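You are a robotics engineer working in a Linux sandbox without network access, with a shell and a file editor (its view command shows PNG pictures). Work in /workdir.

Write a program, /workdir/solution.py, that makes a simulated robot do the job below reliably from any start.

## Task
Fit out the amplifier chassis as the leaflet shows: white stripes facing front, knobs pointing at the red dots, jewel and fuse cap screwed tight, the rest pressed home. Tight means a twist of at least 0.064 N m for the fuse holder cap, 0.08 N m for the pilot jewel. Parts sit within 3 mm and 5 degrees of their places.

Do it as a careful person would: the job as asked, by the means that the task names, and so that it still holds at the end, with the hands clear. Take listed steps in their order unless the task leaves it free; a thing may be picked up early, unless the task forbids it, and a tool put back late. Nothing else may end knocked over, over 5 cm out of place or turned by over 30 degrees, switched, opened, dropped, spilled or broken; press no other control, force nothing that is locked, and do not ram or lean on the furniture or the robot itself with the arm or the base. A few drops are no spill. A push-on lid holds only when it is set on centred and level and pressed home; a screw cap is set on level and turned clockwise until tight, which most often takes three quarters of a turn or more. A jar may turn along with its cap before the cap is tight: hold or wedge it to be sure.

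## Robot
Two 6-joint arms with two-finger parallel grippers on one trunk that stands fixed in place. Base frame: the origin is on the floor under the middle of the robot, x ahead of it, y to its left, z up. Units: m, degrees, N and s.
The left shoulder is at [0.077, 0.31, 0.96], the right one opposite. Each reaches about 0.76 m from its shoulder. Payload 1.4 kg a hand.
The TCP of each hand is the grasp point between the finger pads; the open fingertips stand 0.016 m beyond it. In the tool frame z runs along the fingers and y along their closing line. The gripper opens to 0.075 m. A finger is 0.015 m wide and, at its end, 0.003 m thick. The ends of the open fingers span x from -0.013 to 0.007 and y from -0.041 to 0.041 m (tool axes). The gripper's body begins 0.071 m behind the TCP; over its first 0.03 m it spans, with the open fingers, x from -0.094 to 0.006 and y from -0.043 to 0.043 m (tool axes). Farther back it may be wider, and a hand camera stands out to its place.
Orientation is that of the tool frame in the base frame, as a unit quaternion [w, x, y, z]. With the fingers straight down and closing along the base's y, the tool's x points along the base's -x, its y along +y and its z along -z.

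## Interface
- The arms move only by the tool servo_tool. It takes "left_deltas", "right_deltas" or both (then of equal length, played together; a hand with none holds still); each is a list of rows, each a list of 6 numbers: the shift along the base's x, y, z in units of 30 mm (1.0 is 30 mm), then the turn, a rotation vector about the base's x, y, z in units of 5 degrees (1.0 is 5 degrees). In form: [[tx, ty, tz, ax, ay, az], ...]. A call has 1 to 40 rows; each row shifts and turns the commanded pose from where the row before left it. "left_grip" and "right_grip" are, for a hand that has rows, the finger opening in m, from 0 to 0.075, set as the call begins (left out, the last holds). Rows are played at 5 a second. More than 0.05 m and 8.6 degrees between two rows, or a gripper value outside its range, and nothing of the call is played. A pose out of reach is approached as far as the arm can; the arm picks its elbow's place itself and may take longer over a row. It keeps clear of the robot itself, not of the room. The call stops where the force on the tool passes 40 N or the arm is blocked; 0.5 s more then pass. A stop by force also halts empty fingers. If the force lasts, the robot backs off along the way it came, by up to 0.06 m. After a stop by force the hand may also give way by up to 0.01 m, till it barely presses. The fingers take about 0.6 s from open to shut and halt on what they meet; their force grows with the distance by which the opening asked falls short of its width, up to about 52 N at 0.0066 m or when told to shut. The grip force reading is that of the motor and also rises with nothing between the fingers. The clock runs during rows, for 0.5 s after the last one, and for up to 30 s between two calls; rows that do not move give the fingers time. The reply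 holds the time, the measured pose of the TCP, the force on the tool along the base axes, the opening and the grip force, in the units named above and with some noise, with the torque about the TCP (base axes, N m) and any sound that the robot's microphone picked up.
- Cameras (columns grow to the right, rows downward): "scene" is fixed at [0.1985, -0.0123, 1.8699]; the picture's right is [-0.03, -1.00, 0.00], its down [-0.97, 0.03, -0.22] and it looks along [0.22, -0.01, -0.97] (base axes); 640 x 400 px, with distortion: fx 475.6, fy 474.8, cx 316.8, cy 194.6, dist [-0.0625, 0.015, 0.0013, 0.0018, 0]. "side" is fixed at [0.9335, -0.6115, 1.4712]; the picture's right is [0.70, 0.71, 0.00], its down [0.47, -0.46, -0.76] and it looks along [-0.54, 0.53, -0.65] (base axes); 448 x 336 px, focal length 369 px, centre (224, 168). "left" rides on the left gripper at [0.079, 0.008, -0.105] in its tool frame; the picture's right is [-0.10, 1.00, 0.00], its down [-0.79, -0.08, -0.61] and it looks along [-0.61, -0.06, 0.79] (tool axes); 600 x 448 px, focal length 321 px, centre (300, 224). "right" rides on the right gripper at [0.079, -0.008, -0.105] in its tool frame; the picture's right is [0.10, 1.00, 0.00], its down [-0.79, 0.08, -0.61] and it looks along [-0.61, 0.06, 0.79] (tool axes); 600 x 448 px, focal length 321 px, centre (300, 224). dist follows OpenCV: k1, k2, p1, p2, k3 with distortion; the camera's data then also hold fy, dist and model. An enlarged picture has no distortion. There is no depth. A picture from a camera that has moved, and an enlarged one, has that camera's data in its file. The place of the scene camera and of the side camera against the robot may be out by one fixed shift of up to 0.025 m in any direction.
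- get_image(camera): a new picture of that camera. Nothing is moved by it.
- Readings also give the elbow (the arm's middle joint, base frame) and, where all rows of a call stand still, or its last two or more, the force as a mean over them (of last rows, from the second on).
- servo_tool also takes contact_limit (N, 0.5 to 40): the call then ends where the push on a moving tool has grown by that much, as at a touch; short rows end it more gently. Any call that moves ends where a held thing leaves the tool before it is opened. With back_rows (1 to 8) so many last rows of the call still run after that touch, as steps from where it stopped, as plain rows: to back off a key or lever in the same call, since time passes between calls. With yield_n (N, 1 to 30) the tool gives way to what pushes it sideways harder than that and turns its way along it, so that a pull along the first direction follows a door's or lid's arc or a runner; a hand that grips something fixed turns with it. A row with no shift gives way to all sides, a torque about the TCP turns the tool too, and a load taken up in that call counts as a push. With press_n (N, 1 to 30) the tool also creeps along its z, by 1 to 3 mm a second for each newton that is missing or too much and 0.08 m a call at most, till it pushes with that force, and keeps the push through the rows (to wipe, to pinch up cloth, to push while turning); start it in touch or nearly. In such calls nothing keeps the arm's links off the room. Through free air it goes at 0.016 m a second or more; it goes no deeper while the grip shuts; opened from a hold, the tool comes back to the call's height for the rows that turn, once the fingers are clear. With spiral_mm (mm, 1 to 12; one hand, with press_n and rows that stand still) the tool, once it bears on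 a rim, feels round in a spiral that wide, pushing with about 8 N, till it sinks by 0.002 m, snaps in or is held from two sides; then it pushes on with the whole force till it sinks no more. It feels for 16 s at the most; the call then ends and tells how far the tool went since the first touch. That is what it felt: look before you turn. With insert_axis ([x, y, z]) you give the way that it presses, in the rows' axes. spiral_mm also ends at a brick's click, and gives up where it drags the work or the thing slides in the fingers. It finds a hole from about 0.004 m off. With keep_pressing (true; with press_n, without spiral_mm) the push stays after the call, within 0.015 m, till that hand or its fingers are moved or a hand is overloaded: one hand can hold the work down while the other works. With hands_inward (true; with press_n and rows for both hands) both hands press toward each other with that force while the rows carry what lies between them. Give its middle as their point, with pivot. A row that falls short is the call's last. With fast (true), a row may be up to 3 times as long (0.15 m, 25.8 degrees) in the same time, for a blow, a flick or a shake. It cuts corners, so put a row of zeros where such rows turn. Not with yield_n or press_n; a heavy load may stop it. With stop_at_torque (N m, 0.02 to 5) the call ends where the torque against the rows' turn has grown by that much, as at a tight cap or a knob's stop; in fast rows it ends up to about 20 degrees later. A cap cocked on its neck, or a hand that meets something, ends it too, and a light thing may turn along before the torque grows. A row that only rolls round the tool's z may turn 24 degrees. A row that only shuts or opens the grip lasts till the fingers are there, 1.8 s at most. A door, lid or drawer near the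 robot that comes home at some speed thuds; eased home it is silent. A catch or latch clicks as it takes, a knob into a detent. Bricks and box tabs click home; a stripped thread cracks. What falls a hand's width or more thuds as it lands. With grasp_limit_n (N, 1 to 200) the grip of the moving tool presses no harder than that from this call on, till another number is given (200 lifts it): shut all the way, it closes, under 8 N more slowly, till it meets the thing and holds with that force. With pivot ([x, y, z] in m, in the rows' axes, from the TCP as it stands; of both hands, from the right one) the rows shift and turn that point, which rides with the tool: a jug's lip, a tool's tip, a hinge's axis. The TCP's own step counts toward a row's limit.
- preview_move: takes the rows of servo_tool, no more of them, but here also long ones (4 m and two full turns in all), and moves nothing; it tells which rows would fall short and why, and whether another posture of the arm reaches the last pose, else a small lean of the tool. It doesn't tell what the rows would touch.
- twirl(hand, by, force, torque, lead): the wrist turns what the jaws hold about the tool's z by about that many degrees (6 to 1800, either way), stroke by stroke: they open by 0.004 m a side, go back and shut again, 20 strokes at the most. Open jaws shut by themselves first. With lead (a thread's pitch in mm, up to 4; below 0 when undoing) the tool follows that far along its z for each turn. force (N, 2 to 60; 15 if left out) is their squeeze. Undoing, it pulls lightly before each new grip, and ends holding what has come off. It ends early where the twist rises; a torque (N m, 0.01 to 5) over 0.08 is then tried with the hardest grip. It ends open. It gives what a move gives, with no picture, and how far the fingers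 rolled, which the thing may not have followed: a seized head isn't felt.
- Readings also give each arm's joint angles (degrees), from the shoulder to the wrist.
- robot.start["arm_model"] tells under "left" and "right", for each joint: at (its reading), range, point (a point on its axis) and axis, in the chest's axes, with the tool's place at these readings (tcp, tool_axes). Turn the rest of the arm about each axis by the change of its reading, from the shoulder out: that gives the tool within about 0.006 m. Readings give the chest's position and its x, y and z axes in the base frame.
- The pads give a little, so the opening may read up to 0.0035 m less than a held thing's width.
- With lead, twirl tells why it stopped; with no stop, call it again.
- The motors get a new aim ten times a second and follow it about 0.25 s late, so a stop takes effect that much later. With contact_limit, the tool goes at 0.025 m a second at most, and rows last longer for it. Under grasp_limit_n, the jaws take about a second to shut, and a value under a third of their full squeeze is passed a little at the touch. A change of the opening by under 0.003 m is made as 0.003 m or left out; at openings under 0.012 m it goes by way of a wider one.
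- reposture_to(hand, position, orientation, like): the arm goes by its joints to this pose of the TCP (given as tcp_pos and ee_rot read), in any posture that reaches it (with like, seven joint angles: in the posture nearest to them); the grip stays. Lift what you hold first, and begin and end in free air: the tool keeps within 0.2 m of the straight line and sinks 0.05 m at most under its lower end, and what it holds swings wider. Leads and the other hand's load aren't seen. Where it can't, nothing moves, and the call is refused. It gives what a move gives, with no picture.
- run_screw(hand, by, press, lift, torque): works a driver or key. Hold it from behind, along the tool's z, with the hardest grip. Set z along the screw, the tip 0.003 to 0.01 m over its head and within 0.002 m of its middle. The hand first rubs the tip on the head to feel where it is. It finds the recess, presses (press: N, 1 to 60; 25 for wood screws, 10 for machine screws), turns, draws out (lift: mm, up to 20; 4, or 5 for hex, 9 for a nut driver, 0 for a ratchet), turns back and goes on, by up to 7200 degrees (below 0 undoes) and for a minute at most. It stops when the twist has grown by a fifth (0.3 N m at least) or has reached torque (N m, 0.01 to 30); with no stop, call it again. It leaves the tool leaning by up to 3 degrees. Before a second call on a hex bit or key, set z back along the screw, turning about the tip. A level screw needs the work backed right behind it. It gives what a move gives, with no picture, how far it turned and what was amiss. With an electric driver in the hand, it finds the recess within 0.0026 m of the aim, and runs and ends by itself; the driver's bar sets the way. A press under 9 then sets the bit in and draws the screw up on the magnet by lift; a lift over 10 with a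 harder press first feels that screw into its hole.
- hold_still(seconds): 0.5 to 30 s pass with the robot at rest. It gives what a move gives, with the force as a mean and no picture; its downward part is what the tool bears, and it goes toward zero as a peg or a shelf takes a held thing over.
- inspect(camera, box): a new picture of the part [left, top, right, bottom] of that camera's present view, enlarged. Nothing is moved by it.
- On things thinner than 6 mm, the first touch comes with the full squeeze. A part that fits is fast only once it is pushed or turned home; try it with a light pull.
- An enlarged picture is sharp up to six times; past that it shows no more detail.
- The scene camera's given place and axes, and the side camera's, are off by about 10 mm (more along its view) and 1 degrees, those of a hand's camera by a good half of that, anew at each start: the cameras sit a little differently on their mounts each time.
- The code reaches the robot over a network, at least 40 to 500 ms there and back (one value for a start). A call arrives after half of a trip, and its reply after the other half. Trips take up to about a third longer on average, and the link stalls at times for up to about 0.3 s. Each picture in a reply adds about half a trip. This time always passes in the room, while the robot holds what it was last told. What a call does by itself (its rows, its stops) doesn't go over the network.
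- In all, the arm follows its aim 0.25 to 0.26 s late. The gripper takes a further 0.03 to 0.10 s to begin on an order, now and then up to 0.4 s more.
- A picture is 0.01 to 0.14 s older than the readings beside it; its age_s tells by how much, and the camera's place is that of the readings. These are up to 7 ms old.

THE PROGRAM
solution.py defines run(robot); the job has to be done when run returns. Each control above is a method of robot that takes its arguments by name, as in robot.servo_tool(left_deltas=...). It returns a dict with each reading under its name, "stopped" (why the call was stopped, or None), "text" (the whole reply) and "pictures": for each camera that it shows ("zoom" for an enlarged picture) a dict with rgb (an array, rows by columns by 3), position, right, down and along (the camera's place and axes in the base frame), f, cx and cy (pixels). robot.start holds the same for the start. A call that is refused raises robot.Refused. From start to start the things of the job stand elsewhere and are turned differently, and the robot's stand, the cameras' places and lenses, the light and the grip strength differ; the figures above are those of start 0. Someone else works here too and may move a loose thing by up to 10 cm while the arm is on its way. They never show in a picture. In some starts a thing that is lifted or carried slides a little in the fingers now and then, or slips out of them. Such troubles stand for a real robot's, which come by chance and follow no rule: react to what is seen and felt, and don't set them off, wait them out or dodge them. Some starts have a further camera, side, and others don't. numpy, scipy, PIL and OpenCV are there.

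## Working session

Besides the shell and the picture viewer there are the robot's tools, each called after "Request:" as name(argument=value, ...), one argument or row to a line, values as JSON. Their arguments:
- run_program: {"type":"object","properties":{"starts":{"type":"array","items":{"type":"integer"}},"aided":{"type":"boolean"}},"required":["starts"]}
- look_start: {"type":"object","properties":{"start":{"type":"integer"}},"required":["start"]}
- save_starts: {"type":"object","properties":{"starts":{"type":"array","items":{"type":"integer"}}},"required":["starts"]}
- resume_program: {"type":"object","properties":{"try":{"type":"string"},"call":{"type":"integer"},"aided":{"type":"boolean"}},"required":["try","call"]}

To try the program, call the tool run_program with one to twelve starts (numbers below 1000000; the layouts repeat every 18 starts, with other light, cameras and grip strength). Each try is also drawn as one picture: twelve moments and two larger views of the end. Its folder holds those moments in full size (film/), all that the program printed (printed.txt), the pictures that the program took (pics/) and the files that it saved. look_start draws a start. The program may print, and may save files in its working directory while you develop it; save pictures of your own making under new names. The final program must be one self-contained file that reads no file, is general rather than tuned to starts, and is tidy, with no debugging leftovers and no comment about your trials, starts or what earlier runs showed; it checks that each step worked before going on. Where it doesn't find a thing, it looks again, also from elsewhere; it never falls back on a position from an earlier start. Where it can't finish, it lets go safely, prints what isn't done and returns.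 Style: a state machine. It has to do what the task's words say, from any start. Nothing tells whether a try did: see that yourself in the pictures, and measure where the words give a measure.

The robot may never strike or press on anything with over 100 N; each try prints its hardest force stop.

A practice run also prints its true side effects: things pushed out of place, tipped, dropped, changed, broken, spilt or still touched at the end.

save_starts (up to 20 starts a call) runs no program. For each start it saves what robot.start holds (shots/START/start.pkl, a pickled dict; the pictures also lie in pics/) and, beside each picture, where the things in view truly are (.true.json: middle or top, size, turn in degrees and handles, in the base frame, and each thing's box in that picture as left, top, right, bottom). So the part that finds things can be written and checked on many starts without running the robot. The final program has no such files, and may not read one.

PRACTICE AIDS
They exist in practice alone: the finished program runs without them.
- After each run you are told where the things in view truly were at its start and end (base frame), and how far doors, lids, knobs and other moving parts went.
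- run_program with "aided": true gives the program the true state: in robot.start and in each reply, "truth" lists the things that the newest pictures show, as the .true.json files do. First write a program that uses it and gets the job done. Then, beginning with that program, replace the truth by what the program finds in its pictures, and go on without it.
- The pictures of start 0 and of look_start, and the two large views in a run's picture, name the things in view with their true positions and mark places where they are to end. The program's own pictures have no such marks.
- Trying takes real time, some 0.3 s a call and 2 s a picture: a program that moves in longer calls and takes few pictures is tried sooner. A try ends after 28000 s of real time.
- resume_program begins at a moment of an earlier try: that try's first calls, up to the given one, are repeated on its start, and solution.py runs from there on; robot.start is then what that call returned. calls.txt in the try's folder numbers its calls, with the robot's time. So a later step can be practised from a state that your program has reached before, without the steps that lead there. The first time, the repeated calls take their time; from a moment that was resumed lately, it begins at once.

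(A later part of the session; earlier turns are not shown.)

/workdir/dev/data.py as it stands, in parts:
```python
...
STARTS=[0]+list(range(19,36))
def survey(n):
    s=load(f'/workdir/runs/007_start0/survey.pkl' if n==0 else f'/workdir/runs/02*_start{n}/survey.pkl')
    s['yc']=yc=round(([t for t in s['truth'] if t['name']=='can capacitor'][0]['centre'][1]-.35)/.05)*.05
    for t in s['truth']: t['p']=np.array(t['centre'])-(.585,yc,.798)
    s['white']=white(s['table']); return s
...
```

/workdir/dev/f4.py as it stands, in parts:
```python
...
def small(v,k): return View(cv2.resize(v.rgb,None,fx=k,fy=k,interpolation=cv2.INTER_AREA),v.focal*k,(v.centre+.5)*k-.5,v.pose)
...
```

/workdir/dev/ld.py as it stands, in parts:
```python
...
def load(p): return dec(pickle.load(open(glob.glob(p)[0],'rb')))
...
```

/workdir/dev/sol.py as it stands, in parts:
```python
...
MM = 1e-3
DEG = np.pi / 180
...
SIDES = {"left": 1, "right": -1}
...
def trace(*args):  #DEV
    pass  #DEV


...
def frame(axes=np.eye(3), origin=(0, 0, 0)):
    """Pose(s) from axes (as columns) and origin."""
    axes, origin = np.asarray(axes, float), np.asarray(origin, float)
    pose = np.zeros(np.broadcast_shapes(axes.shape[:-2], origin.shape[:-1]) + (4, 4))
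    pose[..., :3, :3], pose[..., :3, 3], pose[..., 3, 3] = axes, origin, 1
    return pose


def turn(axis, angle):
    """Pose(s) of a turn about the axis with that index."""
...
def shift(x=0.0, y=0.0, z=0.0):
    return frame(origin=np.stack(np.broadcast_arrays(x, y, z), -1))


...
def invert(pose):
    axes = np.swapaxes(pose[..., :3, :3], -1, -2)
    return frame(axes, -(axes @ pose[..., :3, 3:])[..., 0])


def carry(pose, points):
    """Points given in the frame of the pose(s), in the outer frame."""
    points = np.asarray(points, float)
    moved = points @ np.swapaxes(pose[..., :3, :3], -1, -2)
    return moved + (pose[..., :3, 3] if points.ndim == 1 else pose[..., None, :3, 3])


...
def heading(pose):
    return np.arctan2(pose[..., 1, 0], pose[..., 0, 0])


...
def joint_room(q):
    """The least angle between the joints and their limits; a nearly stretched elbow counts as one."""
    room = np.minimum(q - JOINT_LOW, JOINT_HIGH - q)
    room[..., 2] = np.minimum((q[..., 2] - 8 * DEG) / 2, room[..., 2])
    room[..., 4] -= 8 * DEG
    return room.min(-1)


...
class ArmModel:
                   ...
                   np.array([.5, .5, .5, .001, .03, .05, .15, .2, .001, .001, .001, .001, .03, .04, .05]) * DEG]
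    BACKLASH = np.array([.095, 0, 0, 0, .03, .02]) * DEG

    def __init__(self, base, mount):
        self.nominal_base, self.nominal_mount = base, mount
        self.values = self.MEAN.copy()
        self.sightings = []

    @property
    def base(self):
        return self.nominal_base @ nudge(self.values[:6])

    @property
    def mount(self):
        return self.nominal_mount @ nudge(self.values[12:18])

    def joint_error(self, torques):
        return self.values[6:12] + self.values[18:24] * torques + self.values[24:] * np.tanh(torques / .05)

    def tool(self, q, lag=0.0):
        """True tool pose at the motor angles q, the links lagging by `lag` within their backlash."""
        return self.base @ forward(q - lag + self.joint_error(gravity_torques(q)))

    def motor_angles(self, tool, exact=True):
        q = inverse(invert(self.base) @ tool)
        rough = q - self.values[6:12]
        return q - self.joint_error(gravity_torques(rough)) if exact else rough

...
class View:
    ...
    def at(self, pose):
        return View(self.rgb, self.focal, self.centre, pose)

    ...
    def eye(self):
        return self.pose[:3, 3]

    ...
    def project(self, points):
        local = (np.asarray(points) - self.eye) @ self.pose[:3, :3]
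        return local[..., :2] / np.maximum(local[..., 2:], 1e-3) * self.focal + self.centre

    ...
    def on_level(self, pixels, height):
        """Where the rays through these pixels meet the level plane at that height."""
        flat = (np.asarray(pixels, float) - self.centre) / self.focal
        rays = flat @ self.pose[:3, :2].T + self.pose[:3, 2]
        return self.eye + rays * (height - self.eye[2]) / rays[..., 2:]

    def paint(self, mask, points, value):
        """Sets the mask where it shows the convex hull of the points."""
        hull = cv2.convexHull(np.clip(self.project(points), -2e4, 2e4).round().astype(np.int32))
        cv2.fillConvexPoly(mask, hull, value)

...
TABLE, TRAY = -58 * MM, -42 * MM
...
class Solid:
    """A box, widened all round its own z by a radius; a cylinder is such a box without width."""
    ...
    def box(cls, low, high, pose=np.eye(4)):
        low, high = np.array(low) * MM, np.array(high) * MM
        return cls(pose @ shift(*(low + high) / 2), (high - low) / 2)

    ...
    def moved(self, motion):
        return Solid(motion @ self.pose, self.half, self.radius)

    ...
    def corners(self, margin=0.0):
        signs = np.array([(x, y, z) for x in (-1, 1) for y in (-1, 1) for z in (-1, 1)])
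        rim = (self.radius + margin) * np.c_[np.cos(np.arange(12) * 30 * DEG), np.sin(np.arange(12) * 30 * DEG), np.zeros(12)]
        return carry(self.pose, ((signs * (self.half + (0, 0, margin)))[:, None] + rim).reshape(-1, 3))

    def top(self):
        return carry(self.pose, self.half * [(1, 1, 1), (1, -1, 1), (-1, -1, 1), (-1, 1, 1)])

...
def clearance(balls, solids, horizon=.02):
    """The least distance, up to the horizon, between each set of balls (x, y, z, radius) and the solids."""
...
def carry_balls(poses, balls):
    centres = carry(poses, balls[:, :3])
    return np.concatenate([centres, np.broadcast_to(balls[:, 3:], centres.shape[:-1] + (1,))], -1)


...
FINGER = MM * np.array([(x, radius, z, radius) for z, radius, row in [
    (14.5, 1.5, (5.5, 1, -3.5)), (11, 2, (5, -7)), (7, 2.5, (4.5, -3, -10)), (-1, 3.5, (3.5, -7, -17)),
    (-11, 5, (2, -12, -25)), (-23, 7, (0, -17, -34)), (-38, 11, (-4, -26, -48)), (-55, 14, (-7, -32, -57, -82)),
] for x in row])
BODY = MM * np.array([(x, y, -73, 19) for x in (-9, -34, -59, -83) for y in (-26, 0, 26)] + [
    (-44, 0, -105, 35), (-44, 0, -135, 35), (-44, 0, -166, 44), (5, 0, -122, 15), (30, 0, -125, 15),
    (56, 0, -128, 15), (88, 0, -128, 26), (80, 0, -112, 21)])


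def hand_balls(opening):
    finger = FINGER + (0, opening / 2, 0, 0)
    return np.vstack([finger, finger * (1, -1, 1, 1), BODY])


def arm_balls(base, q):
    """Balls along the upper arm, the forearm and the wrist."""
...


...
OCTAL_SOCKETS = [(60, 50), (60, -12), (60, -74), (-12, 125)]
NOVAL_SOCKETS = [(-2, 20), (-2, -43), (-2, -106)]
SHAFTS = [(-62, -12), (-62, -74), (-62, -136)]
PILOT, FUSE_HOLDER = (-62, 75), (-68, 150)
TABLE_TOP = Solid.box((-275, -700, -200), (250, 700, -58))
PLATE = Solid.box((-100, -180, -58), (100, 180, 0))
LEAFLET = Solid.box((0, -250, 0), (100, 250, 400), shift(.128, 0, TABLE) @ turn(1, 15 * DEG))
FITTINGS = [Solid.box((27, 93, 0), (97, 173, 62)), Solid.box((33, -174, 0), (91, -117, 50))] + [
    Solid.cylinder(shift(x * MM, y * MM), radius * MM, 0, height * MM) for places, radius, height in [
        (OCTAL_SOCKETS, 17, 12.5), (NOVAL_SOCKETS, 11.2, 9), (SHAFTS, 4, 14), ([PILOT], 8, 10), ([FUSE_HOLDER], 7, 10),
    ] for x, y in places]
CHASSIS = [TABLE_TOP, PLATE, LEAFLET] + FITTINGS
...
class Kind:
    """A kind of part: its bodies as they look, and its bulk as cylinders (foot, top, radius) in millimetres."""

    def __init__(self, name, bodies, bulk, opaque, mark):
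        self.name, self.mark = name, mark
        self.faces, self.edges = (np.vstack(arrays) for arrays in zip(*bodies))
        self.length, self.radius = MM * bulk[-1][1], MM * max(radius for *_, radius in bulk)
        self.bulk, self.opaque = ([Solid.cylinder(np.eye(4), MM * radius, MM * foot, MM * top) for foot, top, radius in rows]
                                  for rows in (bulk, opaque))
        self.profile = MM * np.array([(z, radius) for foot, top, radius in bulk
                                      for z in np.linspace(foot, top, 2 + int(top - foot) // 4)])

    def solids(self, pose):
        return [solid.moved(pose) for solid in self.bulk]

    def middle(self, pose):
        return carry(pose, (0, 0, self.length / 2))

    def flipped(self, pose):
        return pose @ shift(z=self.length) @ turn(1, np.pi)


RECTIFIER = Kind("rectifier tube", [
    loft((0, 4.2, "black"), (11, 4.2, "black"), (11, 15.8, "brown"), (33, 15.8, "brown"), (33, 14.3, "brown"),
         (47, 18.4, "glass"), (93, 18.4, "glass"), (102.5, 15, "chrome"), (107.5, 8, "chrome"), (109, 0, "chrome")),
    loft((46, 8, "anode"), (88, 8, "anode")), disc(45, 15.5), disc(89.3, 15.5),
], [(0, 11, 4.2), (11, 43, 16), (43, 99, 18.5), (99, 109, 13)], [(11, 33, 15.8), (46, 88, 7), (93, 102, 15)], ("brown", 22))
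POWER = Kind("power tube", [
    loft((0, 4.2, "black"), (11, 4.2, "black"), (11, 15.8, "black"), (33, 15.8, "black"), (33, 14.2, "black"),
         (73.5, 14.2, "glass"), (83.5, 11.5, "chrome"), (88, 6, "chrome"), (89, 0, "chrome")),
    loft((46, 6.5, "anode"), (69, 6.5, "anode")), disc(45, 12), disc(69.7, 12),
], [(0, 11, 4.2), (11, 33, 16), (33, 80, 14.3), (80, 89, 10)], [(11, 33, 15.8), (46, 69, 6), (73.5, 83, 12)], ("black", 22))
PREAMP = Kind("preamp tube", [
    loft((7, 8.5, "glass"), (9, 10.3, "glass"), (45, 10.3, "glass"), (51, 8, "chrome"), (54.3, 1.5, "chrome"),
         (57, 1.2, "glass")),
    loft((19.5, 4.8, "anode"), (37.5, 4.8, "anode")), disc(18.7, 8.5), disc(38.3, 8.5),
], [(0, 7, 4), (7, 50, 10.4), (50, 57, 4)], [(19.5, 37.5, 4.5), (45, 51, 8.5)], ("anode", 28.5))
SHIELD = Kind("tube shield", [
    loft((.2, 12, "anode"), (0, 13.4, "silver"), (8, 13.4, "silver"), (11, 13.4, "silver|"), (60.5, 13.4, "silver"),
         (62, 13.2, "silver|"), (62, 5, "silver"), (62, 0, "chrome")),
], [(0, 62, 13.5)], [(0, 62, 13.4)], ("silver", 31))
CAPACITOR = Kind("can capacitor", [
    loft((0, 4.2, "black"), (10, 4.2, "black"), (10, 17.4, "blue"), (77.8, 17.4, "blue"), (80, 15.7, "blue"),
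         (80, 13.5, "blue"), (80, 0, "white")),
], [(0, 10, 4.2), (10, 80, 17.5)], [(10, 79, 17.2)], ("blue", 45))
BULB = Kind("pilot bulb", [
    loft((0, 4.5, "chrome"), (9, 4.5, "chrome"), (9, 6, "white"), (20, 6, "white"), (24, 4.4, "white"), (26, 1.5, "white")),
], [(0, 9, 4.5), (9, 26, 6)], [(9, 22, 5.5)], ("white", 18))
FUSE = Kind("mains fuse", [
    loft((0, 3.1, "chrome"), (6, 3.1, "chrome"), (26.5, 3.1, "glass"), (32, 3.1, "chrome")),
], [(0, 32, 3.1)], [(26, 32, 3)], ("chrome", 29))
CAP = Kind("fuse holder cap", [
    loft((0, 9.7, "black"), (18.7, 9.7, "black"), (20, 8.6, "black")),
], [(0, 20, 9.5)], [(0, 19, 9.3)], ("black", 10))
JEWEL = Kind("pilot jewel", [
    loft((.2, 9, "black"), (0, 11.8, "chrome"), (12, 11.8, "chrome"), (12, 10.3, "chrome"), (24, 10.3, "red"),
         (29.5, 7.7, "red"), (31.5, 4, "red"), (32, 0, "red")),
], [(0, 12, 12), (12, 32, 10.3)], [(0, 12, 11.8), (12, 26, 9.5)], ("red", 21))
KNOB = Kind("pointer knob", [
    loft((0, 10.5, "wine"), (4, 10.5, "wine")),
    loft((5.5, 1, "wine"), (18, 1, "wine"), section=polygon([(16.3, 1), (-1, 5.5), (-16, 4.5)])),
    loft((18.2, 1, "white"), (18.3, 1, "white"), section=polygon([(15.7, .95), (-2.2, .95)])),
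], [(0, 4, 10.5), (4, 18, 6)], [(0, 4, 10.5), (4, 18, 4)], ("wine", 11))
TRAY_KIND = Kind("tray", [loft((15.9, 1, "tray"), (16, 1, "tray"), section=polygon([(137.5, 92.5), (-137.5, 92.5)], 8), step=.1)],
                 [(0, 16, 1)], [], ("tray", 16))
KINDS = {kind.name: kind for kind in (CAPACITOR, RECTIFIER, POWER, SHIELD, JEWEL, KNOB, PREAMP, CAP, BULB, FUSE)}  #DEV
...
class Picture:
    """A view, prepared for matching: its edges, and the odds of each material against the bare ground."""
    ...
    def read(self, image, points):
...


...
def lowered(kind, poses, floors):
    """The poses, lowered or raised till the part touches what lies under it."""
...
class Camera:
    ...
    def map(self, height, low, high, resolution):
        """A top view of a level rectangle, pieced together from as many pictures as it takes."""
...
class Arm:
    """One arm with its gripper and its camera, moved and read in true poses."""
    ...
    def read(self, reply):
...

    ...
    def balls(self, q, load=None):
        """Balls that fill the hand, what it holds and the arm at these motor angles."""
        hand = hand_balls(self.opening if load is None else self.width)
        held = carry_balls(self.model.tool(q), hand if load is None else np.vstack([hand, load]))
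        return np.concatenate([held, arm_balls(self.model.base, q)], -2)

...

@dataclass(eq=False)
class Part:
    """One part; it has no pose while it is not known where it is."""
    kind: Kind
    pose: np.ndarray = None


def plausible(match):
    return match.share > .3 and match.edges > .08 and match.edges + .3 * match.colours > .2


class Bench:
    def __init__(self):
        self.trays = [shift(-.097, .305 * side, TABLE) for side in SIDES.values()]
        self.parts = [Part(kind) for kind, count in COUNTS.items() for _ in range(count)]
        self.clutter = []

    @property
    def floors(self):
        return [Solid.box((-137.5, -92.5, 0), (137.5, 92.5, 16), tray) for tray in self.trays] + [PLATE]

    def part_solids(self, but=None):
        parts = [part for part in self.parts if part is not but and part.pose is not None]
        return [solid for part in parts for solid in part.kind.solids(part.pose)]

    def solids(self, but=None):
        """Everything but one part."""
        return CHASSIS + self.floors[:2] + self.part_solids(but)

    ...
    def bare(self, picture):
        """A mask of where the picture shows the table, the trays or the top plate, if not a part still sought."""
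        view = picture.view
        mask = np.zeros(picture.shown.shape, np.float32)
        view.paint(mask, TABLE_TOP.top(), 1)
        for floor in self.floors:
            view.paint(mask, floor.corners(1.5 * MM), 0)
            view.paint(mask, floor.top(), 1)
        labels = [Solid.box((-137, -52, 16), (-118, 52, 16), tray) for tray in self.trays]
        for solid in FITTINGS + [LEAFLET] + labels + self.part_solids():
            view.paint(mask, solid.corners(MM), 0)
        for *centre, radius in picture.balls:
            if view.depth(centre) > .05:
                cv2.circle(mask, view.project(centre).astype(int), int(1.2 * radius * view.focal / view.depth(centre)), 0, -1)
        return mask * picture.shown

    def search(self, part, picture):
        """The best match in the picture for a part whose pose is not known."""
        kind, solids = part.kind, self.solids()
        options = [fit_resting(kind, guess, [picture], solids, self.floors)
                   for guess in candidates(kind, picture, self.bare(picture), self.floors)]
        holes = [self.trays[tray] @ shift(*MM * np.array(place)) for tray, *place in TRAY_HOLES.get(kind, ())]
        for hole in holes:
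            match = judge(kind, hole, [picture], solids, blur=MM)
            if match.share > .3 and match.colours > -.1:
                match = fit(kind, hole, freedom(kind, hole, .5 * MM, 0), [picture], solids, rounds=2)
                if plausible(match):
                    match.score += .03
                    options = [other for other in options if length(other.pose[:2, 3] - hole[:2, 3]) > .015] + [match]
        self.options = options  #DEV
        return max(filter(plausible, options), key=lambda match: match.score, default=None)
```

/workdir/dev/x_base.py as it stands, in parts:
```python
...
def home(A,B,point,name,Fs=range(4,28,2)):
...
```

View /workdir/dev/v/a.png

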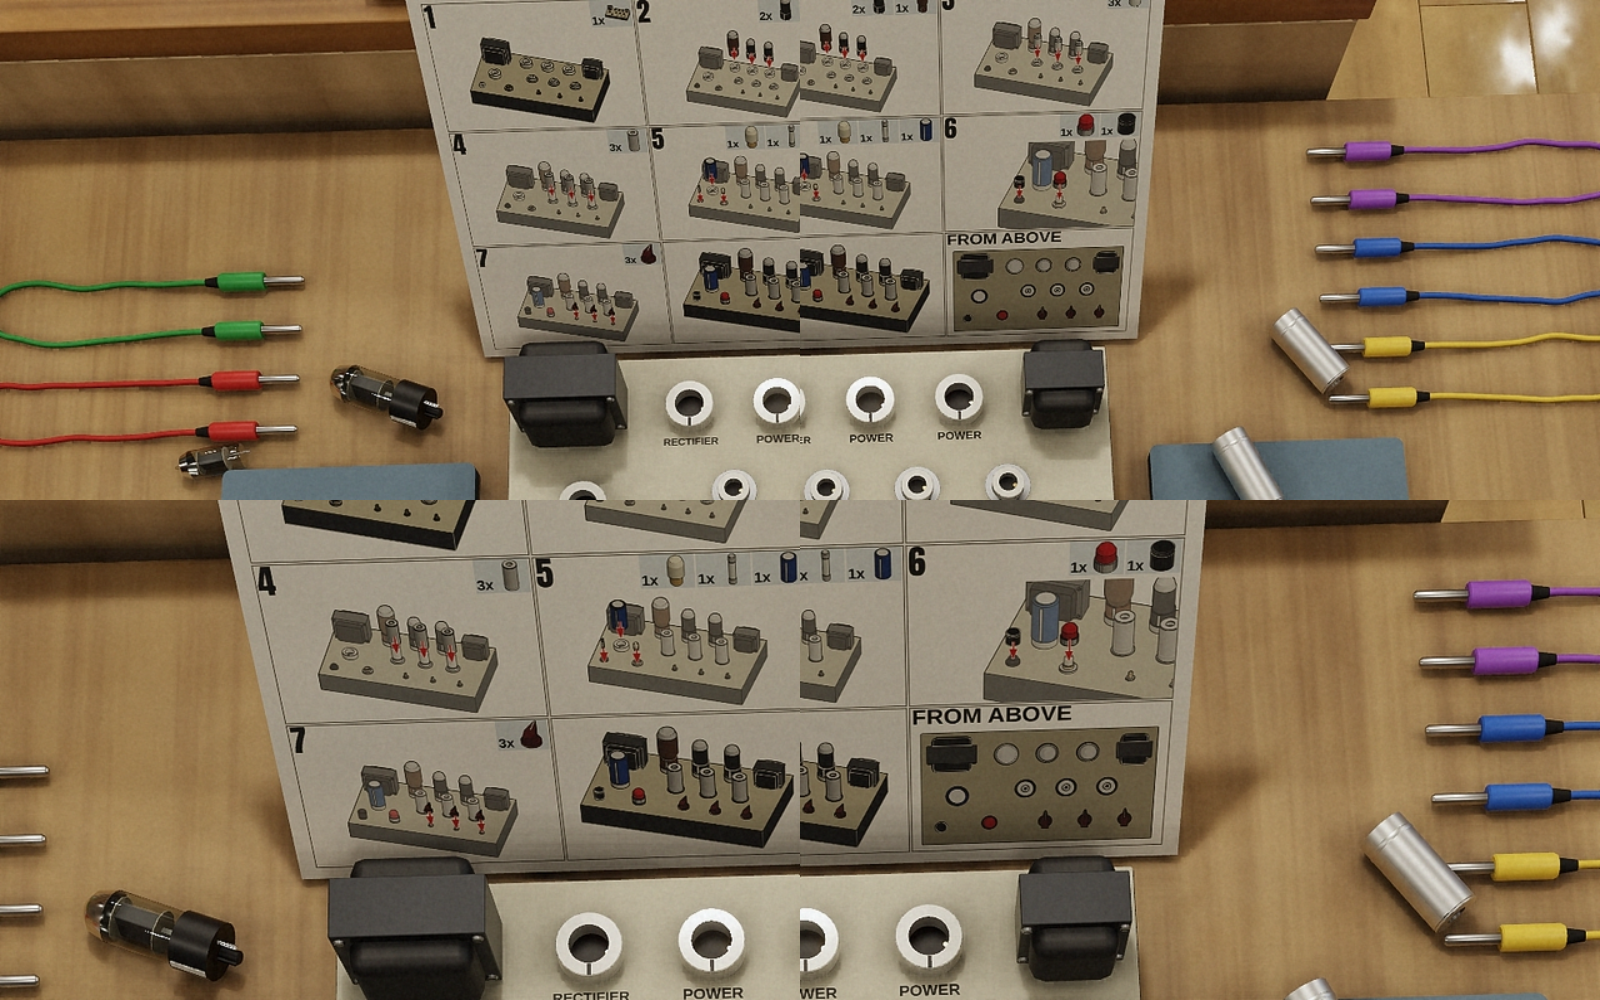

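```bash
cd /workdir; python3 - <<'E'
import re
p='src/30_room.py'; s=open(p).read()
s=s.replace("LEAFLET = Solid.box((0, -250, 0), (100, 250, 400)","LEAFLET = Solid.box((0, -215, 0), (100, 215, 400)")
s=s.replace('''def hand_balls(opening):
    finger = FINGER + (0, opening / 2, 0, 0)
    return np.vstack([finger, finger * (1, -1, 1, 1), BODY])
''','''FINGERTIP = 16 * MM


def finger_balls(opening):
    finger = FINGER + np.multiply.outer(opening, [(0, .5, 0, 0)])
    return np.concatenate([finger, finger * (1, -1, 1, 1)], -2)
''').replace("(80, 0, -112, 21)])\n\n\nFINGERTIP","(80, 0, -112, 21)])\nFINGERTIP")
s=s.replace('''    centres = carry(poses, balls[:, :3])
    return np.concatenate([centres, np.broadcast_to(balls[:, 3:], centres.shape[:-1] + (1,))], -1)''','''    centres = carry(poses, balls[..., :3])
    return np.concatenate([centres, np.broadcast_to(balls[..., 3:], centres.shape[:-1] + (1,))], -1)''')
open(p,'w').write(s)
p='src/50_robot.py'; s=open(p).read()
s=s.replace("hand = hand_balls(self.opening if load is None else self.width)","hand = np.vstack([finger_balls(self.opening if load is None else self.width), BODY])")
open(p,'w').write(s)

p='src/40_parts.py'; s=open(p).read()
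s=s.replace('''    """A kind of part: its bodies as they look, and its bulk as cylinders (foot, top, radius) in millimetres."""

    def __init__(self, name, bodies, bulk, opaque, mark):
        self.name, self.mark = name, mark
''','''    """A kind of part, in millimetres.

    `bodies` are what it looks like, `bulk` and `opaque` cylinders (foot, top, radius) that it fills and
    that can't be seen through, `mark` its most telling material and where that is, and `holds` the
    heights at which it can be gripped, with its width there.
    """

    def __init__(self, name, bodies, bulk, opaque, mark, holds):
        self.name, self.mark, self.holds = name, mark, MM * np.array(holds)
''')
s=s.replace('''("brown", 22))''','''("brown", 22),
    [(22, 31.6), (58, 36.8), (70, 36.8), (83, 36.8)])''')
s=s.replace('''("black", 22))''','''("black", 22),
    [(23, 31.6), (48, 28.4), (57, 28.4), (66, 28.4)])''')
s=s.replace('''("anode", 28.5))''','''("anode", 28.5),
    [(20, 20.6), (29, 20.6), (38, 20.6)])''')
s=s.replace('''("silver", 31))''','''("silver", 31), [(12, 26.8), (26, 26.8), (40, 26.8), (52, 26.8)])''')
s=s.replace('''("blue", 45))''','''("blue", 45), [(36, 34.8), (52, 34.8), (68, 34.8)])''')
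s=s.replace('''("white", 18))''','''("white", 18), [(15, 12), (17.5, 12), (20, 12)])''')
s=s.replace('''("chrome", 29))''','''("chrome", 29), [(16, 6.2), (23, 6.2), (26.5, 6.2), (29.5, 6.2)])''')
s=s.replace('''("black", 10))''','''("black", 10), [(10, 19), (14, 19)])''')
s=s.replace('''("red", 21))''','''("red", 21), [(8, 23.6), (11, 23.6), (20, 20.6)])''')
s=s.replace('''("wine", 11))''','''("wine", 11), [(12, 12), (15, 12)])''')
s=s.replace('''[], ("tray", 16))''','''[], ("tray", 16), [])''')
s=s.replace('''    def middle(self, pose):''','''    @property
    def balls(self):
        """Balls that fill the part."""
        heights = np.linspace(.6 * self.radius, self.length - .6 * self.radius, 1 + int(self.length / self.radius))
        return np.array([(0, 0, z, 1.15 * self.radius) for z in heights])

    def middle(self, pose):''')
open(p,'w').write(s)
E
cat > src/60_plan.py <<'E'
# ---------------------------------------------------------------------------------------------
# Choosing how to take a part. Costs are rough risks: about 1 for a tight spot, 2 for a put-down.
# ---------------------------------------------------------------------------------------------

STANDOFF = .05
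PUT_DOWN = 2.0


def spun(pose, step):
    """The pose, turned about its own z in steps all the way round."""
    return pose[..., None, :, :] @ turn(2, np.arange(0, 360, step) * DEG)


class Grasps:
    """The ways to hold a kind of part: poses of the tool in the part's frame, leaning towards its x."""

    def __init__(self, kind):
        rows = []
        for depth, cost in [(15 * MM, 0), (10 * MM, .1), (6 * MM, .4), (3 * MM, 1.2)]:
            for roll in turn(2, [0, np.pi]):
                reach = roll @ shift(z=depth - FINGERTIP)
                for slant in np.r_[0:70:7, 70:131:10] * DEG:
                    for height, width in kind.holds:
                        tool = shift(z=height) @ turn(1, np.pi - slant) @ reach
                        rows += [(tool, width, slant, cost)] + [(turn(2, np.pi) @ tool, width, slant, cost)] * (kind is KNOB)
                if kind in (PREAMP, SHIELD):
                    across = frame([[0, 0, 1], [1, 0, 0], [0, 1, 0]], (0, 0, kind.length / 2))
                    rows.append((across @ reach, kind.length, np.pi, cost + .5))
        tools, widths, slants, costs = map(np.array, zip(*rows))
        fits = clearance(carry_balls(tools, finger_balls(widths + MM)), kind.bulk) > -.2 * MM
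        fits &= clearance(carry_balls(tools, BODY), kind.bulk) > 4 * MM
        self.kind, self.tools, self.widths, self.slants, self.costs = kind, tools[fits], widths[fits], slants[fits], costs[fits]

    def rate(self, arm, poses, solids, rise=0.0):
        """The cost of each grasp (columns) on a part at each pose (rows) that is then lifted by `rise`."""
        tools = (poses[:, None] @ self.tools).reshape(-1, 4, 4)
        able = np.flatnonzero(tools[:, 2, 2] < -.15)
        room = np.full(len(tools), np.pi)
        for before, after in [(shift(z=rise), np.eye(4)), (np.eye(4), shift(z=-STANDOFF)), (np.eye(4), np.eye(4))]:
            q = arm.model.motor_angles(before @ tools[able] @ after, exact=False)
            room[able] = np.minimum(room[able], joint_room(q))
            able, q = able[room[able] > 3 * DEG], q[room[able] > 3 * DEG]
        body = clearance(np.concatenate([carry_balls(tools[able], BODY), arm_balls(arm.model.base, q)[:, -2:]], 1), solids)
        able, body = able[body > 3 * MM], body[body > 3 * MM]
        index = able % len(self.tools)
        narrow, wide = (clearance(carry_balls(tools[able], finger_balls(self.widths[index] + margin)), solids, 6 * MM)
                        for margin in (3 * MM, 10 * MM))
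        cost = (self.costs[index] + (4 * DEG / room[able]) ** 2 + np.exp(1 - body / (4 * MM))
                + 1.2 * np.exp(-np.maximum(narrow, -MM) / (1.5 * MM)) + np.clip(.2 - wide / (6 * MM), 0, .8)
                + 4 * tools[able, 2, 1] ** 2)
        costs = np.full(len(tools), np.inf)
        costs[able] = np.where(narrow > -.5 * MM, cost, np.inf)
        return costs.reshape(len(poses), -1)


@dataclass
class Hold:
    """An arm and the pose of its tool in the frame of a part, which is that wide between the fingers."""
    arm: Arm
    part: Part
    tool: np.ndarray
    width: float


def squared_up(kind, pose):
    """The same pose of a round part, with its x as low as it can point."""
    if kind is KNOB:
        return pose
    return pose @ turn(2, np.arctan2(-pose[2, 1], -pose[2, 0]))


def put_downs(kind, solids):
    """Poses in front of the chassis in which a part can be put down, and which of them are alike."""
    spots = shift(*np.array([(x, y, TABLE) for x in (-.215, -.175) for y in np.arange(-.15, .16, .05)]).T)
    poses, groups = np.zeros((0, 4, 4)), np.zeros(0, int)
    if kind is not KNOB:
        poses = (spun(spots, 30) @ turn(1, 90 * DEG) @ shift(z=-kind.length / 2)).reshape(-1, 4, 4)
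        poses, groups = lowered(kind, poses, []), np.arange(len(poses))
    if kind in (KNOB, CAP, JEWEL, SHIELD):
        standing = spun(spots, 20).reshape(-1, 4, 4)
        alike = np.arange(len(standing)) // (1 if kind is KNOB else 18)
        poses, groups = np.concatenate([poses, standing]), np.r_[groups, len(groups) + alike]
    free = clearance(carry_balls(poses, kind.balls), [solid for solid in solids if solid is not TABLE_TOP]) > .015
    return poses[free], groups[free]


def plan_carry(arms, grasps, parts, socket, bench):
    """How to take one of the parts, the pose to carry it to, and whether that is in the socket.

    Where no one grasp is good at both ends, the pose is a put-down from which the rest is easier.
    """
    kind, solids = grasps.kind, bench.solids()
    turns = spun(np.eye(4), 360 if kind is KNOB else 10)
    starts = np.array([[grasps.rate(arm, squared_up(kind, part.pose) @ turns, bench.solids(part), .035) for arm in arms]
                       for part in parts])
    targets = spun(socket.pose(socket.free), 10)
    table = np.array([grasps.rate(arm, targets, solids, socket.rim - socket.free + .02) for arm in arms])
    table += np.where(grasps.slants < 81 * DEG, (grasps.slants / (75 * DEG)) ** 2, np.inf)
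    if kind is KNOB:
        table += np.abs(heading(targets))[:, None] * 1.5
    goals, onward = len(targets), np.zeros(len(targets))
    if (starts.min(2) + table.min(1)).min() > PUT_DOWN + 1:
        stations, groups = put_downs(kind, solids)
        costs = np.array([grasps.rate(arm, stations, solids, .035) for arm in arms])
        targets, table = np.concatenate([targets, stations]), np.concatenate([table, costs], 1)
        onward = np.r_[onward, np.full(len(stations), np.inf)]
        for _ in range(2):
            held = (table + onward[:, None]).min(1)
            least = np.full(groups.max(initial=0) + 1, np.inf)
            np.minimum.at(least, groups, (costs + held[:, None]).min((0, 2)))
            onward[goals:] = least[groups] + PUT_DOWN
    table += onward[:, None]
    totals = starts + table.min(1)[:, None]
    if not np.isfinite(totals.min()):
        return None
    which, side, spin, grasp = np.unravel_index(np.argmin(totals), totals.shape)
    part, target = parts[which], np.argmin(table[side, :, grasp])
    trace("plan", kind.name, arms[side].side, "slant", round(grasps.slants[grasp] / DEG), "tool", (grasps.tools[grasp, :3, 3] / MM).round(), "start", starts[which, side, spin, grasp].round(2), "total", totals.min().round(2), "direct" if target < goals else ("via", (kind.middle(targets[target]) / MM).round(), targets[target, :3, 2].round(1)))  #DEV
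    turned = invert(part.pose) @ squared_up(kind, part.pose) @ turns[spin]
    hold = Hold(arms[side], part, turned @ grasps.tools[grasp], grasps.widths[grasp])
    return hold, targets[target] @ invert(turned), target < goals


def plan_stroke(arms, grasps, part, angle, bench):
    """How to hold a part in its socket to press it and turn it by an angle, and how much of that one stroke does."""
    step, turned = 5, grasps.kind is KNOB
    poses, solids, options = spun(part.pose, step), bench.solids(part), []
    for arm in arms:
        costs = grasps.rate(arm, poses, solids) + np.where(grasps.slants < 81 * DEG, (grasps.slants / (50 * DEG)) ** 2, np.inf)
        worst = np.where((np.arange(len(poses)) == 0)[:, None] | (not turned), costs, np.inf)
        for count in range(1 + min(int(np.ceil(abs(angle) / DEG / step)), 36)):
            worst = np.maximum(worst, np.roll(costs, -int(np.sign(angle)) * count, 0))
            spin, grasp = np.unravel_index(np.argmin(worst), worst.shape)
            done = min(count * step * DEG, abs(angle))
            if np.isfinite(worst.min()) and (done or not angle):
                hold = Hold(arm, part, turn(2, spin * step * DEG) @ grasps.tools[grasp], grasps.widths[grasp])
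                options.append((worst.min() + (1.2 * min(abs(angle), 2 * np.pi) / done if done else 0), hold, np.sign(angle) * done))
    return min(options, key=lambda option: option[0])[1:] if options else None
E
python3 - <<'E'
p='/workdir/src/55_bench.py'; s=open(p).read()
s=s.replace('''def plausible(match):''','''@dataclass(eq=False)
class Socket:
    """Where a part goes, and how high its foot is as it meets the rim, when it may be let go and when it is home."""
    kind: Kind
    x: float
    y: float
    rim: float
    free: float
    home: float
    part: Part = None
    done: bool = False

    def pose(self, height):
        return shift(self.x, self.y, height)


def leaflet():
    """The sockets in the order of the leaflet."""
    steps = [(RECTIFIER, OCTAL_SOCKETS[:1], 12.5, 2, 1), (POWER, OCTAL_SOCKETS[1:3], 12.5, 2, 1),
             (PREAMP, NOVAL_SOCKETS, 9, 3, 2), (SHIELD, NOVAL_SOCKETS, 56, 3, 1),
             (BULB, [PILOT], 10, 2, 1), (FUSE, [FUSE_HOLDER], 10, -4, -12), (CAPACITOR, OCTAL_SOCKETS[3:], 12.5, 2, 1),
             (JEWEL, [PILOT], 10, 7, 4), (CAP, [FUSE_HOLDER], 10, 7, 4), (KNOB, SHAFTS, 13.5, 4, 3)]
    return [Socket(kind, *MM * np.array([*place, *heights])) for kind, places, *heights in steps for place in places]


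def plausible(match):''')
s=s.replace('''        return CHASSIS + self.floors[:2] + self.part_solids(but)''','''        return CHASSIS + self.floors[:2] + self.clutter + self.part_solids(but)''')
s=s.replace('''        for solid in FITTINGS + [LEAFLET] + labels + self.part_solids():
''','''        sheets = [LEAFLET.moved(shift(y=y)) for y in (-.035, .035)]
        for solid in FITTINGS + sheets + labels + self.part_solids():
''')
s=s.replace('''    def search(self, part, picture):''','''    def find_clutter(self, picture):
        """Notes whatever else lies on the table, such as the plugs of the test leads, as low boxes."""
        mask = ((picture.ground < .2) & (self.bare(picture) > 0)).astype(np.uint8)
        for floor in self.floors:
            picture.view.paint(mask, floor.corners(8 * MM), 0)
        mask = cv2.morphologyEx(mask, cv2.MORPH_OPEN, np.ones((7, 7), np.uint8))
        self.clutter = []
        for outline in cv2.findContours(mask, cv2.RETR_EXTERNAL, cv2.CHAIN_APPROX_SIMPLE)[0]:
            points = picture.view.on_level(outline[:, 0], TABLE + 5 * MM)[:, :2]
            middle, size, angle = cv2.minAreaRect(points.astype(np.float32))
            if min(size) < .02:
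                self.clutter.append(Solid(shift(*middle, TABLE) @ turn(2, angle * DEG), np.r_[np.array(size) / 2, 9 * MM]))

    def search(self, part, picture):''')
open(p,'w').write(s)
E
python3 dev/build.py; cd dev; cat f4.py | head -20
cat > p0.py <<'E'
from data import *
import sol
from multiprocessing import Pool
cv2.setNumThreads(1)
from f4 import small
BN=pickle.load(open('bench.pkl','rb')); S0=pickle.load(open('/workdir/shots/0/start.pkl','rb'))
class R: start=S0
def bench(n):
    s=survey(n); B=Bench(); B.trays=BN[n]['trays']; B.parts=[Part(KINDS[k],p) for k,p in BN[n]['parts']]
    P=Picture(small(s['table'],.625),s['white']); B.find_clutter(P)
    arms=[Arm(R,side,shift(-.585,-s['yc'],-.797)) for side in SIDES]
    return s,B,P,arms
def one(n):
    s,B,P,arms=bench(n); log=[]; sol.trace=lambda *a:log.append(' '.join(map(str,a)))
    G={k:Grasps(k) for k in KINDS.values()}; t0=time.process_time(); legs=0; out=[]
    for so in leaflet():
        free=[p for p in B.parts if p.kind is so.kind and p.pose is not None and not hasattr(p,'used')]
        for i in range(4):
            r=plan_carry(arms,G[so.kind],free,so,B) if free else None
            if r is None:
                out.append(f'  {n} NO PLAN {so.kind.name} {[(so.kind.middle(p.pose)*1e3).round() for p in free]}'); 
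                if free: free[0].used=1; free[0].pose=so.pose(so.home)
                break
            h,T,direct=r; h.part.pose=T; legs+=1
            if VERB or float(log[-1].split('start')[1].split()[0])>2 or float(log[-1].split('total')[1].split()[0])>6: out.append(f'  {n} '+log[-1])
            if direct:
                h.part.used=1; h.part.pose=so.pose(so.home)
                for ang in ([0,-100] if so.kind in(RECTIFIER,POWER,CAPACITOR) else [-1000] if so.kind in(CAP,JEWEL) else [0]):
                    r=plan_stroke(arms,G[so.kind],h.part,ang*DEG,B)
                    if r is None: out.append(f'  {n} NO STROKE {so.kind.name} {ang}')
                    elif VERB: out.append(f'      stroke {ang} {r[0].arm.side} slant {np.degrees(np.arccos(-r[0].tool[2,2])):.0f} {(r[0].tool[:3,3]*1e3).round()} az {heading(r[0].tool@turn(2,np.pi))/DEG:.0f} does {r[1]/DEG:.0f}')
                break
    out.append(f'{n} yc {s["yc"]:.2f} legs {legs} cpu {time.process_time()-t0:.0f} clutter {len(B.clutter)}'); return out
VERB=len(sys.argv)>1
if __name__=='__main__':
    print({k.name:len(Grasps(k).tools) for k in KINDS.values()})
    for o in Pool(2).map(one,[int(a) for a in sys.argv[1:]] or STARTS,1): print('\n'.join(o))
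E
export OMP_NUM_THREADS=1 OPENBLAS_NUM_THREADS=1; time python3 p0.py 0
```

```text
1490 lines
from data import *
def small(v,k): return View(cv2.resize(v.rgb,None,fx=k,fy=k,interpolation=cv2.INTER_AREA),v.focal*k,(v.centre+.5)*k-.5,v.pose)
if __name__=='__main__':
  R={}
  for n in STARTS:
    s=survey(n); P=Picture(small(s['table'],.625),s['white']); row=[]
    for sg in (1,-1):
        g=shift(-.0975,sg*.305,TABLE)
        m=fit(TRAY_KIND,g,np.diag([.03,.03,0,0,0,.06])[[0,1,5]],[P],CHASSIS,colour=30,rounds=6)
        row.append(f'{(m.pose[:2,3]*1e3).round(1)} {heading(m.pose)/DEG:.1f} e{m.edges:.2f} c{m.colours:.2f}')
        for t in s['truth']:
            if t['tilt']<3 and t['name'].split()[-1] in('tube','capacitor','bulb','fuse') and t['p'][1]*sg>0:
                R.setdefault(t['name'],[]).append(carry(invert(m.pose),t['p'])[:2]*1e3)
    print(n,*row)
  for k,v in R.items():
    v=np.array(v); key=(v/30).round()
    for u in np.unique(key,axis=0): w=v[(key==u).all(1)]; print(k,len(w),w.mean(0).round(1),w.std(0).round(1))
{'can capacitor': 408, 'rectifier tube': 475, 'power tube': 473, 'tube shield': 550, 'pilot jewel': 332, 'pointer knob': 256, 'preamp tube': 416, 'fuse holder cap': 272, 'pilot bulb': 408, 'mains fuse': 544}
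  0 plan rectifier tube left slant 90 tool [-1.  0. 83.] start 0.33 total 3.09 ('via', array([-215.,  -50.,  -40.]), array([-0.9, -0.5,  0. ]))
  0 plan rectifier tube left slant 49 tool [-1.  0. 71.] start 0.1 total 0.6 direct
      stroke 0 left slant 42 [-1.  0. 59.] az -20 does 0
      stroke -100 left slant 49 [-1. -0. 59.] az 25 does -85
  0 plan power tube left slant 49 tool [-1.  0. 67.] start 0.05 total 0.59 direct
      stroke 0 left slant 49 [-1.  0. 67.] az -10 does 0
      stroke -100 right slant 63 [-2. -5. 69.] az 65 does -75
  0 plan power tube left slant 100 tool [-10.   0.  55.] start 1.37 total 4.67 ('via', array([-215.,    0.,  -42.]), array([-0.9,  0.5,  0. ]))
  0 plan power tube right slant 49 tool [-5.  0. 61.] start 0.18 total 0.81 direct
      stroke 0 right slant 49 [-1. -0. 49.] az 25 does 0
      stroke -100 right slant 56 [-0. -1. 58.] az 65 does -80
  0 plan preamp tube left slant 35 tool [-1.  0. 39.] start 0.05 total 0.34 direct
      stroke 0 left slant 28 [-0.  0. 39.] az -20 does 0
  0 plan preamp tube left slant 63 tool [-12.   0.  44.] start 3.28 total 5.24 direct
      stroke 0 left slant 35 [-0.  0. 30.] az -30 does 0
  0 plan preamp tube left slant 70 tool [-12.   0.  33.] start 4.0 total 6.12 direct
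      stroke 0 right slant 28 [-0. -0. 30.] az 25 does 0
  0 plan tube shield right slant 70 tool [-6.  0. 14.] start 0.43 total 1.72 direct
      stroke 0 left slant 28 [-0.  0. 53.] az -25 does 0
  0 plan tube shield right slant 130 tool [-5.  0. 22.] start 0.3 total 3.87 ('via', array([-215.,    0.,  -45.]), array([0.5, 0.9, 0. ]))
  0 plan tube shield left slant 56 tool [-5.  0. 29.] start 0.37 total 1.12 direct
      stroke 0 left slant 35 [-0.  0. 41.] az -30 does 0
  0 plan tube shield right slant 110 tool [-6.  0. 24.] start 0.47 total 3.94 ('via', array([-215.,    0.,  -45.]), array([-0.9,  0.5,  0. ]))
  0 plan tube shield right slant 49 tool [-5.  0. 44.] start 0.3 total 0.92 direct
      stroke 0 right slant 28 [-0. -0. 27.] az 25 does 0
  0 plan pilot bulb right slant 42 tool [-7.  0. 27.] start 0.66 total 1.56 direct
      stroke 0 left slant 7 [-1. -1. 30.] az -130 does 0
  0 plan mains fuse left slant 42 tool [-4.  0. 34.] start 0.22 total 0.74 direct
      stroke 0 left slant 0 [-0. -0. 40.] az -115 does 0
  0 plan can capacitor left slant 21 tool [-0.  0. 37.] start 0.05 total 0.24 direct
      stroke 0 left slant 14 [-0.  0. 37.] az 100 does 0
      stroke -100 left slant 28 [-0. -0. 53.] az 35 does -100
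  0 plan pilot jewel right slant 42 tool [-7.  0. 18.] start 0.66 total 1.48 direct
      stroke -1000 left slant 21 [-2. -3. 29.] az 65 does -170
  0 plan fuse holder cap left slant 42 tool [-4.  0. 18.] start 0.39 total 0.9 direct
      stroke -1000 left slant 35 [-1. -3. 19.] az 65 does -165
  0 plan pointer knob right slant 35 tool [-6.  0. 23.] start 0.45 total 1.24 direct
      stroke 0 left slant 21 [-4.  0. 21.] az 0 does 0
  0 plan pointer knob right slant 28 tool [-5.  0. 24.] start 0.45 total 1.15 direct
      stroke 0 right slant 21 [-4.  0. 21.] az 0 does 0
  0 plan pointer knob right slant 14 tool [-1.  0. 21.] start 0.23 total 0.59 direct
      stroke 0 right slant 14 [-1.  0. 21.] az 0 does 0
0 yc 0.05 legs 21 cpu 11 clutter 38
real	0m12.205s
user	0m11.139s
sys	0m1.050s
```

```bash
cd /workdir/dev; export OMP_NUM_THREADS=1 OPENBLAS_NUM_THREADS=1; time python3 p0.py | cut -c1-150; cat > p1.py <<'E'
from p0 import *
ims=[]
for n in (0,21,23,29,33,35):
    s,B,P,arms=bench(n); im=bgr(P.view)
    for c in B.clutter: cv2.polylines(im,[P.view.project(c.top()).round().astype(np.int32)],True,(255,0,255),1)
    ims.append(cv2.resize(im,(960,386)))
cv2.imwrite('v/a.png',np.vstack([np.hstack(ims[i:i+2]) for i in (0,2,4)]))
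E
python3 p1.py
```

```text
{'can capacitor': 408, 'rectifier tube': 475, 'power tube': 473, 'tube shield': 550, 'pilot jewel': 332, 'pointer knob': 256, 'preamp tube': 416, 'fus
  0 plan preamp tube left slant 63 tool [-12.   0.  44.] start 3.28 total 5.24 direct
  0 plan preamp tube left slant 70 tool [-12.   0.  33.] start 4.0 total 6.12 direct
0 yc 0.05 legs 21 cpu 11 clutter 38
  19 plan power tube left slant 90 tool [-10.   0.  48.] start 2.27 total 5.51 ('via', array([-215.,    0.,  -42.]), array([-0.9,  0.5,  0. ]))
19 yc 0.00 legs 21 cpu 9 clutter 34
  20 plan preamp tube left slant 70 tool [-12.   0.  24.] start 2.2 total 4.33 direct
  20 plan tube shield right slant 80 tool [-10.   0.  42.] start 3.21 total 4.97 direct
20 yc -0.05 legs 21 cpu 13 clutter 25
  21 NO PLAN tube shield [array([  35., -196.,  -44.])]
21 yc 0.15 legs 21 cpu 11 clutter 18
  22 plan power tube left slant 90 tool [-10.   0.  57.] start 2.39 total 5.65 ('via', array([-215.,  -50.,  -42.]), array([-0.9,  0.5,  0. ]))
  22 plan preamp tube left slant 80 tool [-13.   0.  40.] start 3.61 total 6.17 direct
22 yc 0.05 legs 20 cpu 9 clutter 25
23 yc 0.05 legs 21 cpu 12 clutter 22
  24 plan preamp tube left slant 70 tool [-9.  0. 23.] start 2.67 total 3.99 direct
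  24 plan tube shield right slant 130 tool [-8.  0.  6.] start 2.24 total 5.82 ('via', array([-215.,  -50.,  -45.]), array([0.5, 0.9, 0. ]))
24 yc 0.10 legs 22 cpu 12 clutter 11
  25 plan power tube left slant 110 tool [-9.  0. 20.] start 2.06 total 5.44 ('via', array([-215.,  -50.,  -42.]), array([ 0.5, -0.9,  0. ]))
25 yc 0.05 legs 20 cpu 10 clutter 18
26 yc 0.05 legs 22 cpu 13 clutter 26
  27 plan preamp tube left slant 80 tool [-10.   0.  40.] start 2.35 total 4.13 direct
27 yc 0.00 legs 21 cpu 9 clutter 9
  28 NO PLAN tube shield [array([  19., -196.,  -44.])]
28 yc 0.05 legs 23 cpu 15 clutter 23
  29 plan power tube left slant 90 tool [-10.   0.  23.] start 2.3 total 5.54 ('via', array([-215.,  100.,  -42.]), array([-0.9,  0.5,  0. ]))
29 yc -0.05 legs 21 cpu 10 clutter 39
  30 plan power tube left slant 100 tool [-10.   0.  46.] start 2.22 total 5.56 ('via', array([-215.,  100.,  -42.]), array([-0.9,  0.5,  0. ]))
  30 plan preamp tube left slant 80 tool [-10.   0.  40.] start 2.34 total 4.12 direct
  30 plan preamp tube left slant 90 tool [-10.   0.  20.] start 2.04 total 5.63 ('via', array([-215.,   50.,  -48.]), array([-1.,  0.,  0.]))
30 yc -0.05 legs 20 cpu 10 clutter 26
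  31 plan tube shield right slant 80 tool [-10.   0.  54.] start 2.44 total 4.11 direct
31 yc 0.05 legs 21 cpu 13 clutter 23
32 yc 0.05 legs 23 cpu 13 clutter 28
33 yc 0.05 legs 20 cpu 8 clutter 19
34 yc 0.05 legs 21 cpu 10 clutter 18
  35 plan power tube left slant 70 tool [-9.  0. 69.] start 2.55 total 4.72 direct
  35 plan preamp tube left slant 70 tool [-12.   0.  24.] start 2.12 total 4.25 direct
  35 plan tube shield right slant 100 tool [-13.   0.  10.] start 2.92 total 7.11 ('via', array([-215.,   50.,  -45.]), array([-0.9,  0.5,  0. ]))
35 yc -0.05 legs 22 cpu 12 clutter 28
real	1m48.517s
user	3m13.894s
sys	0m16.155s
```

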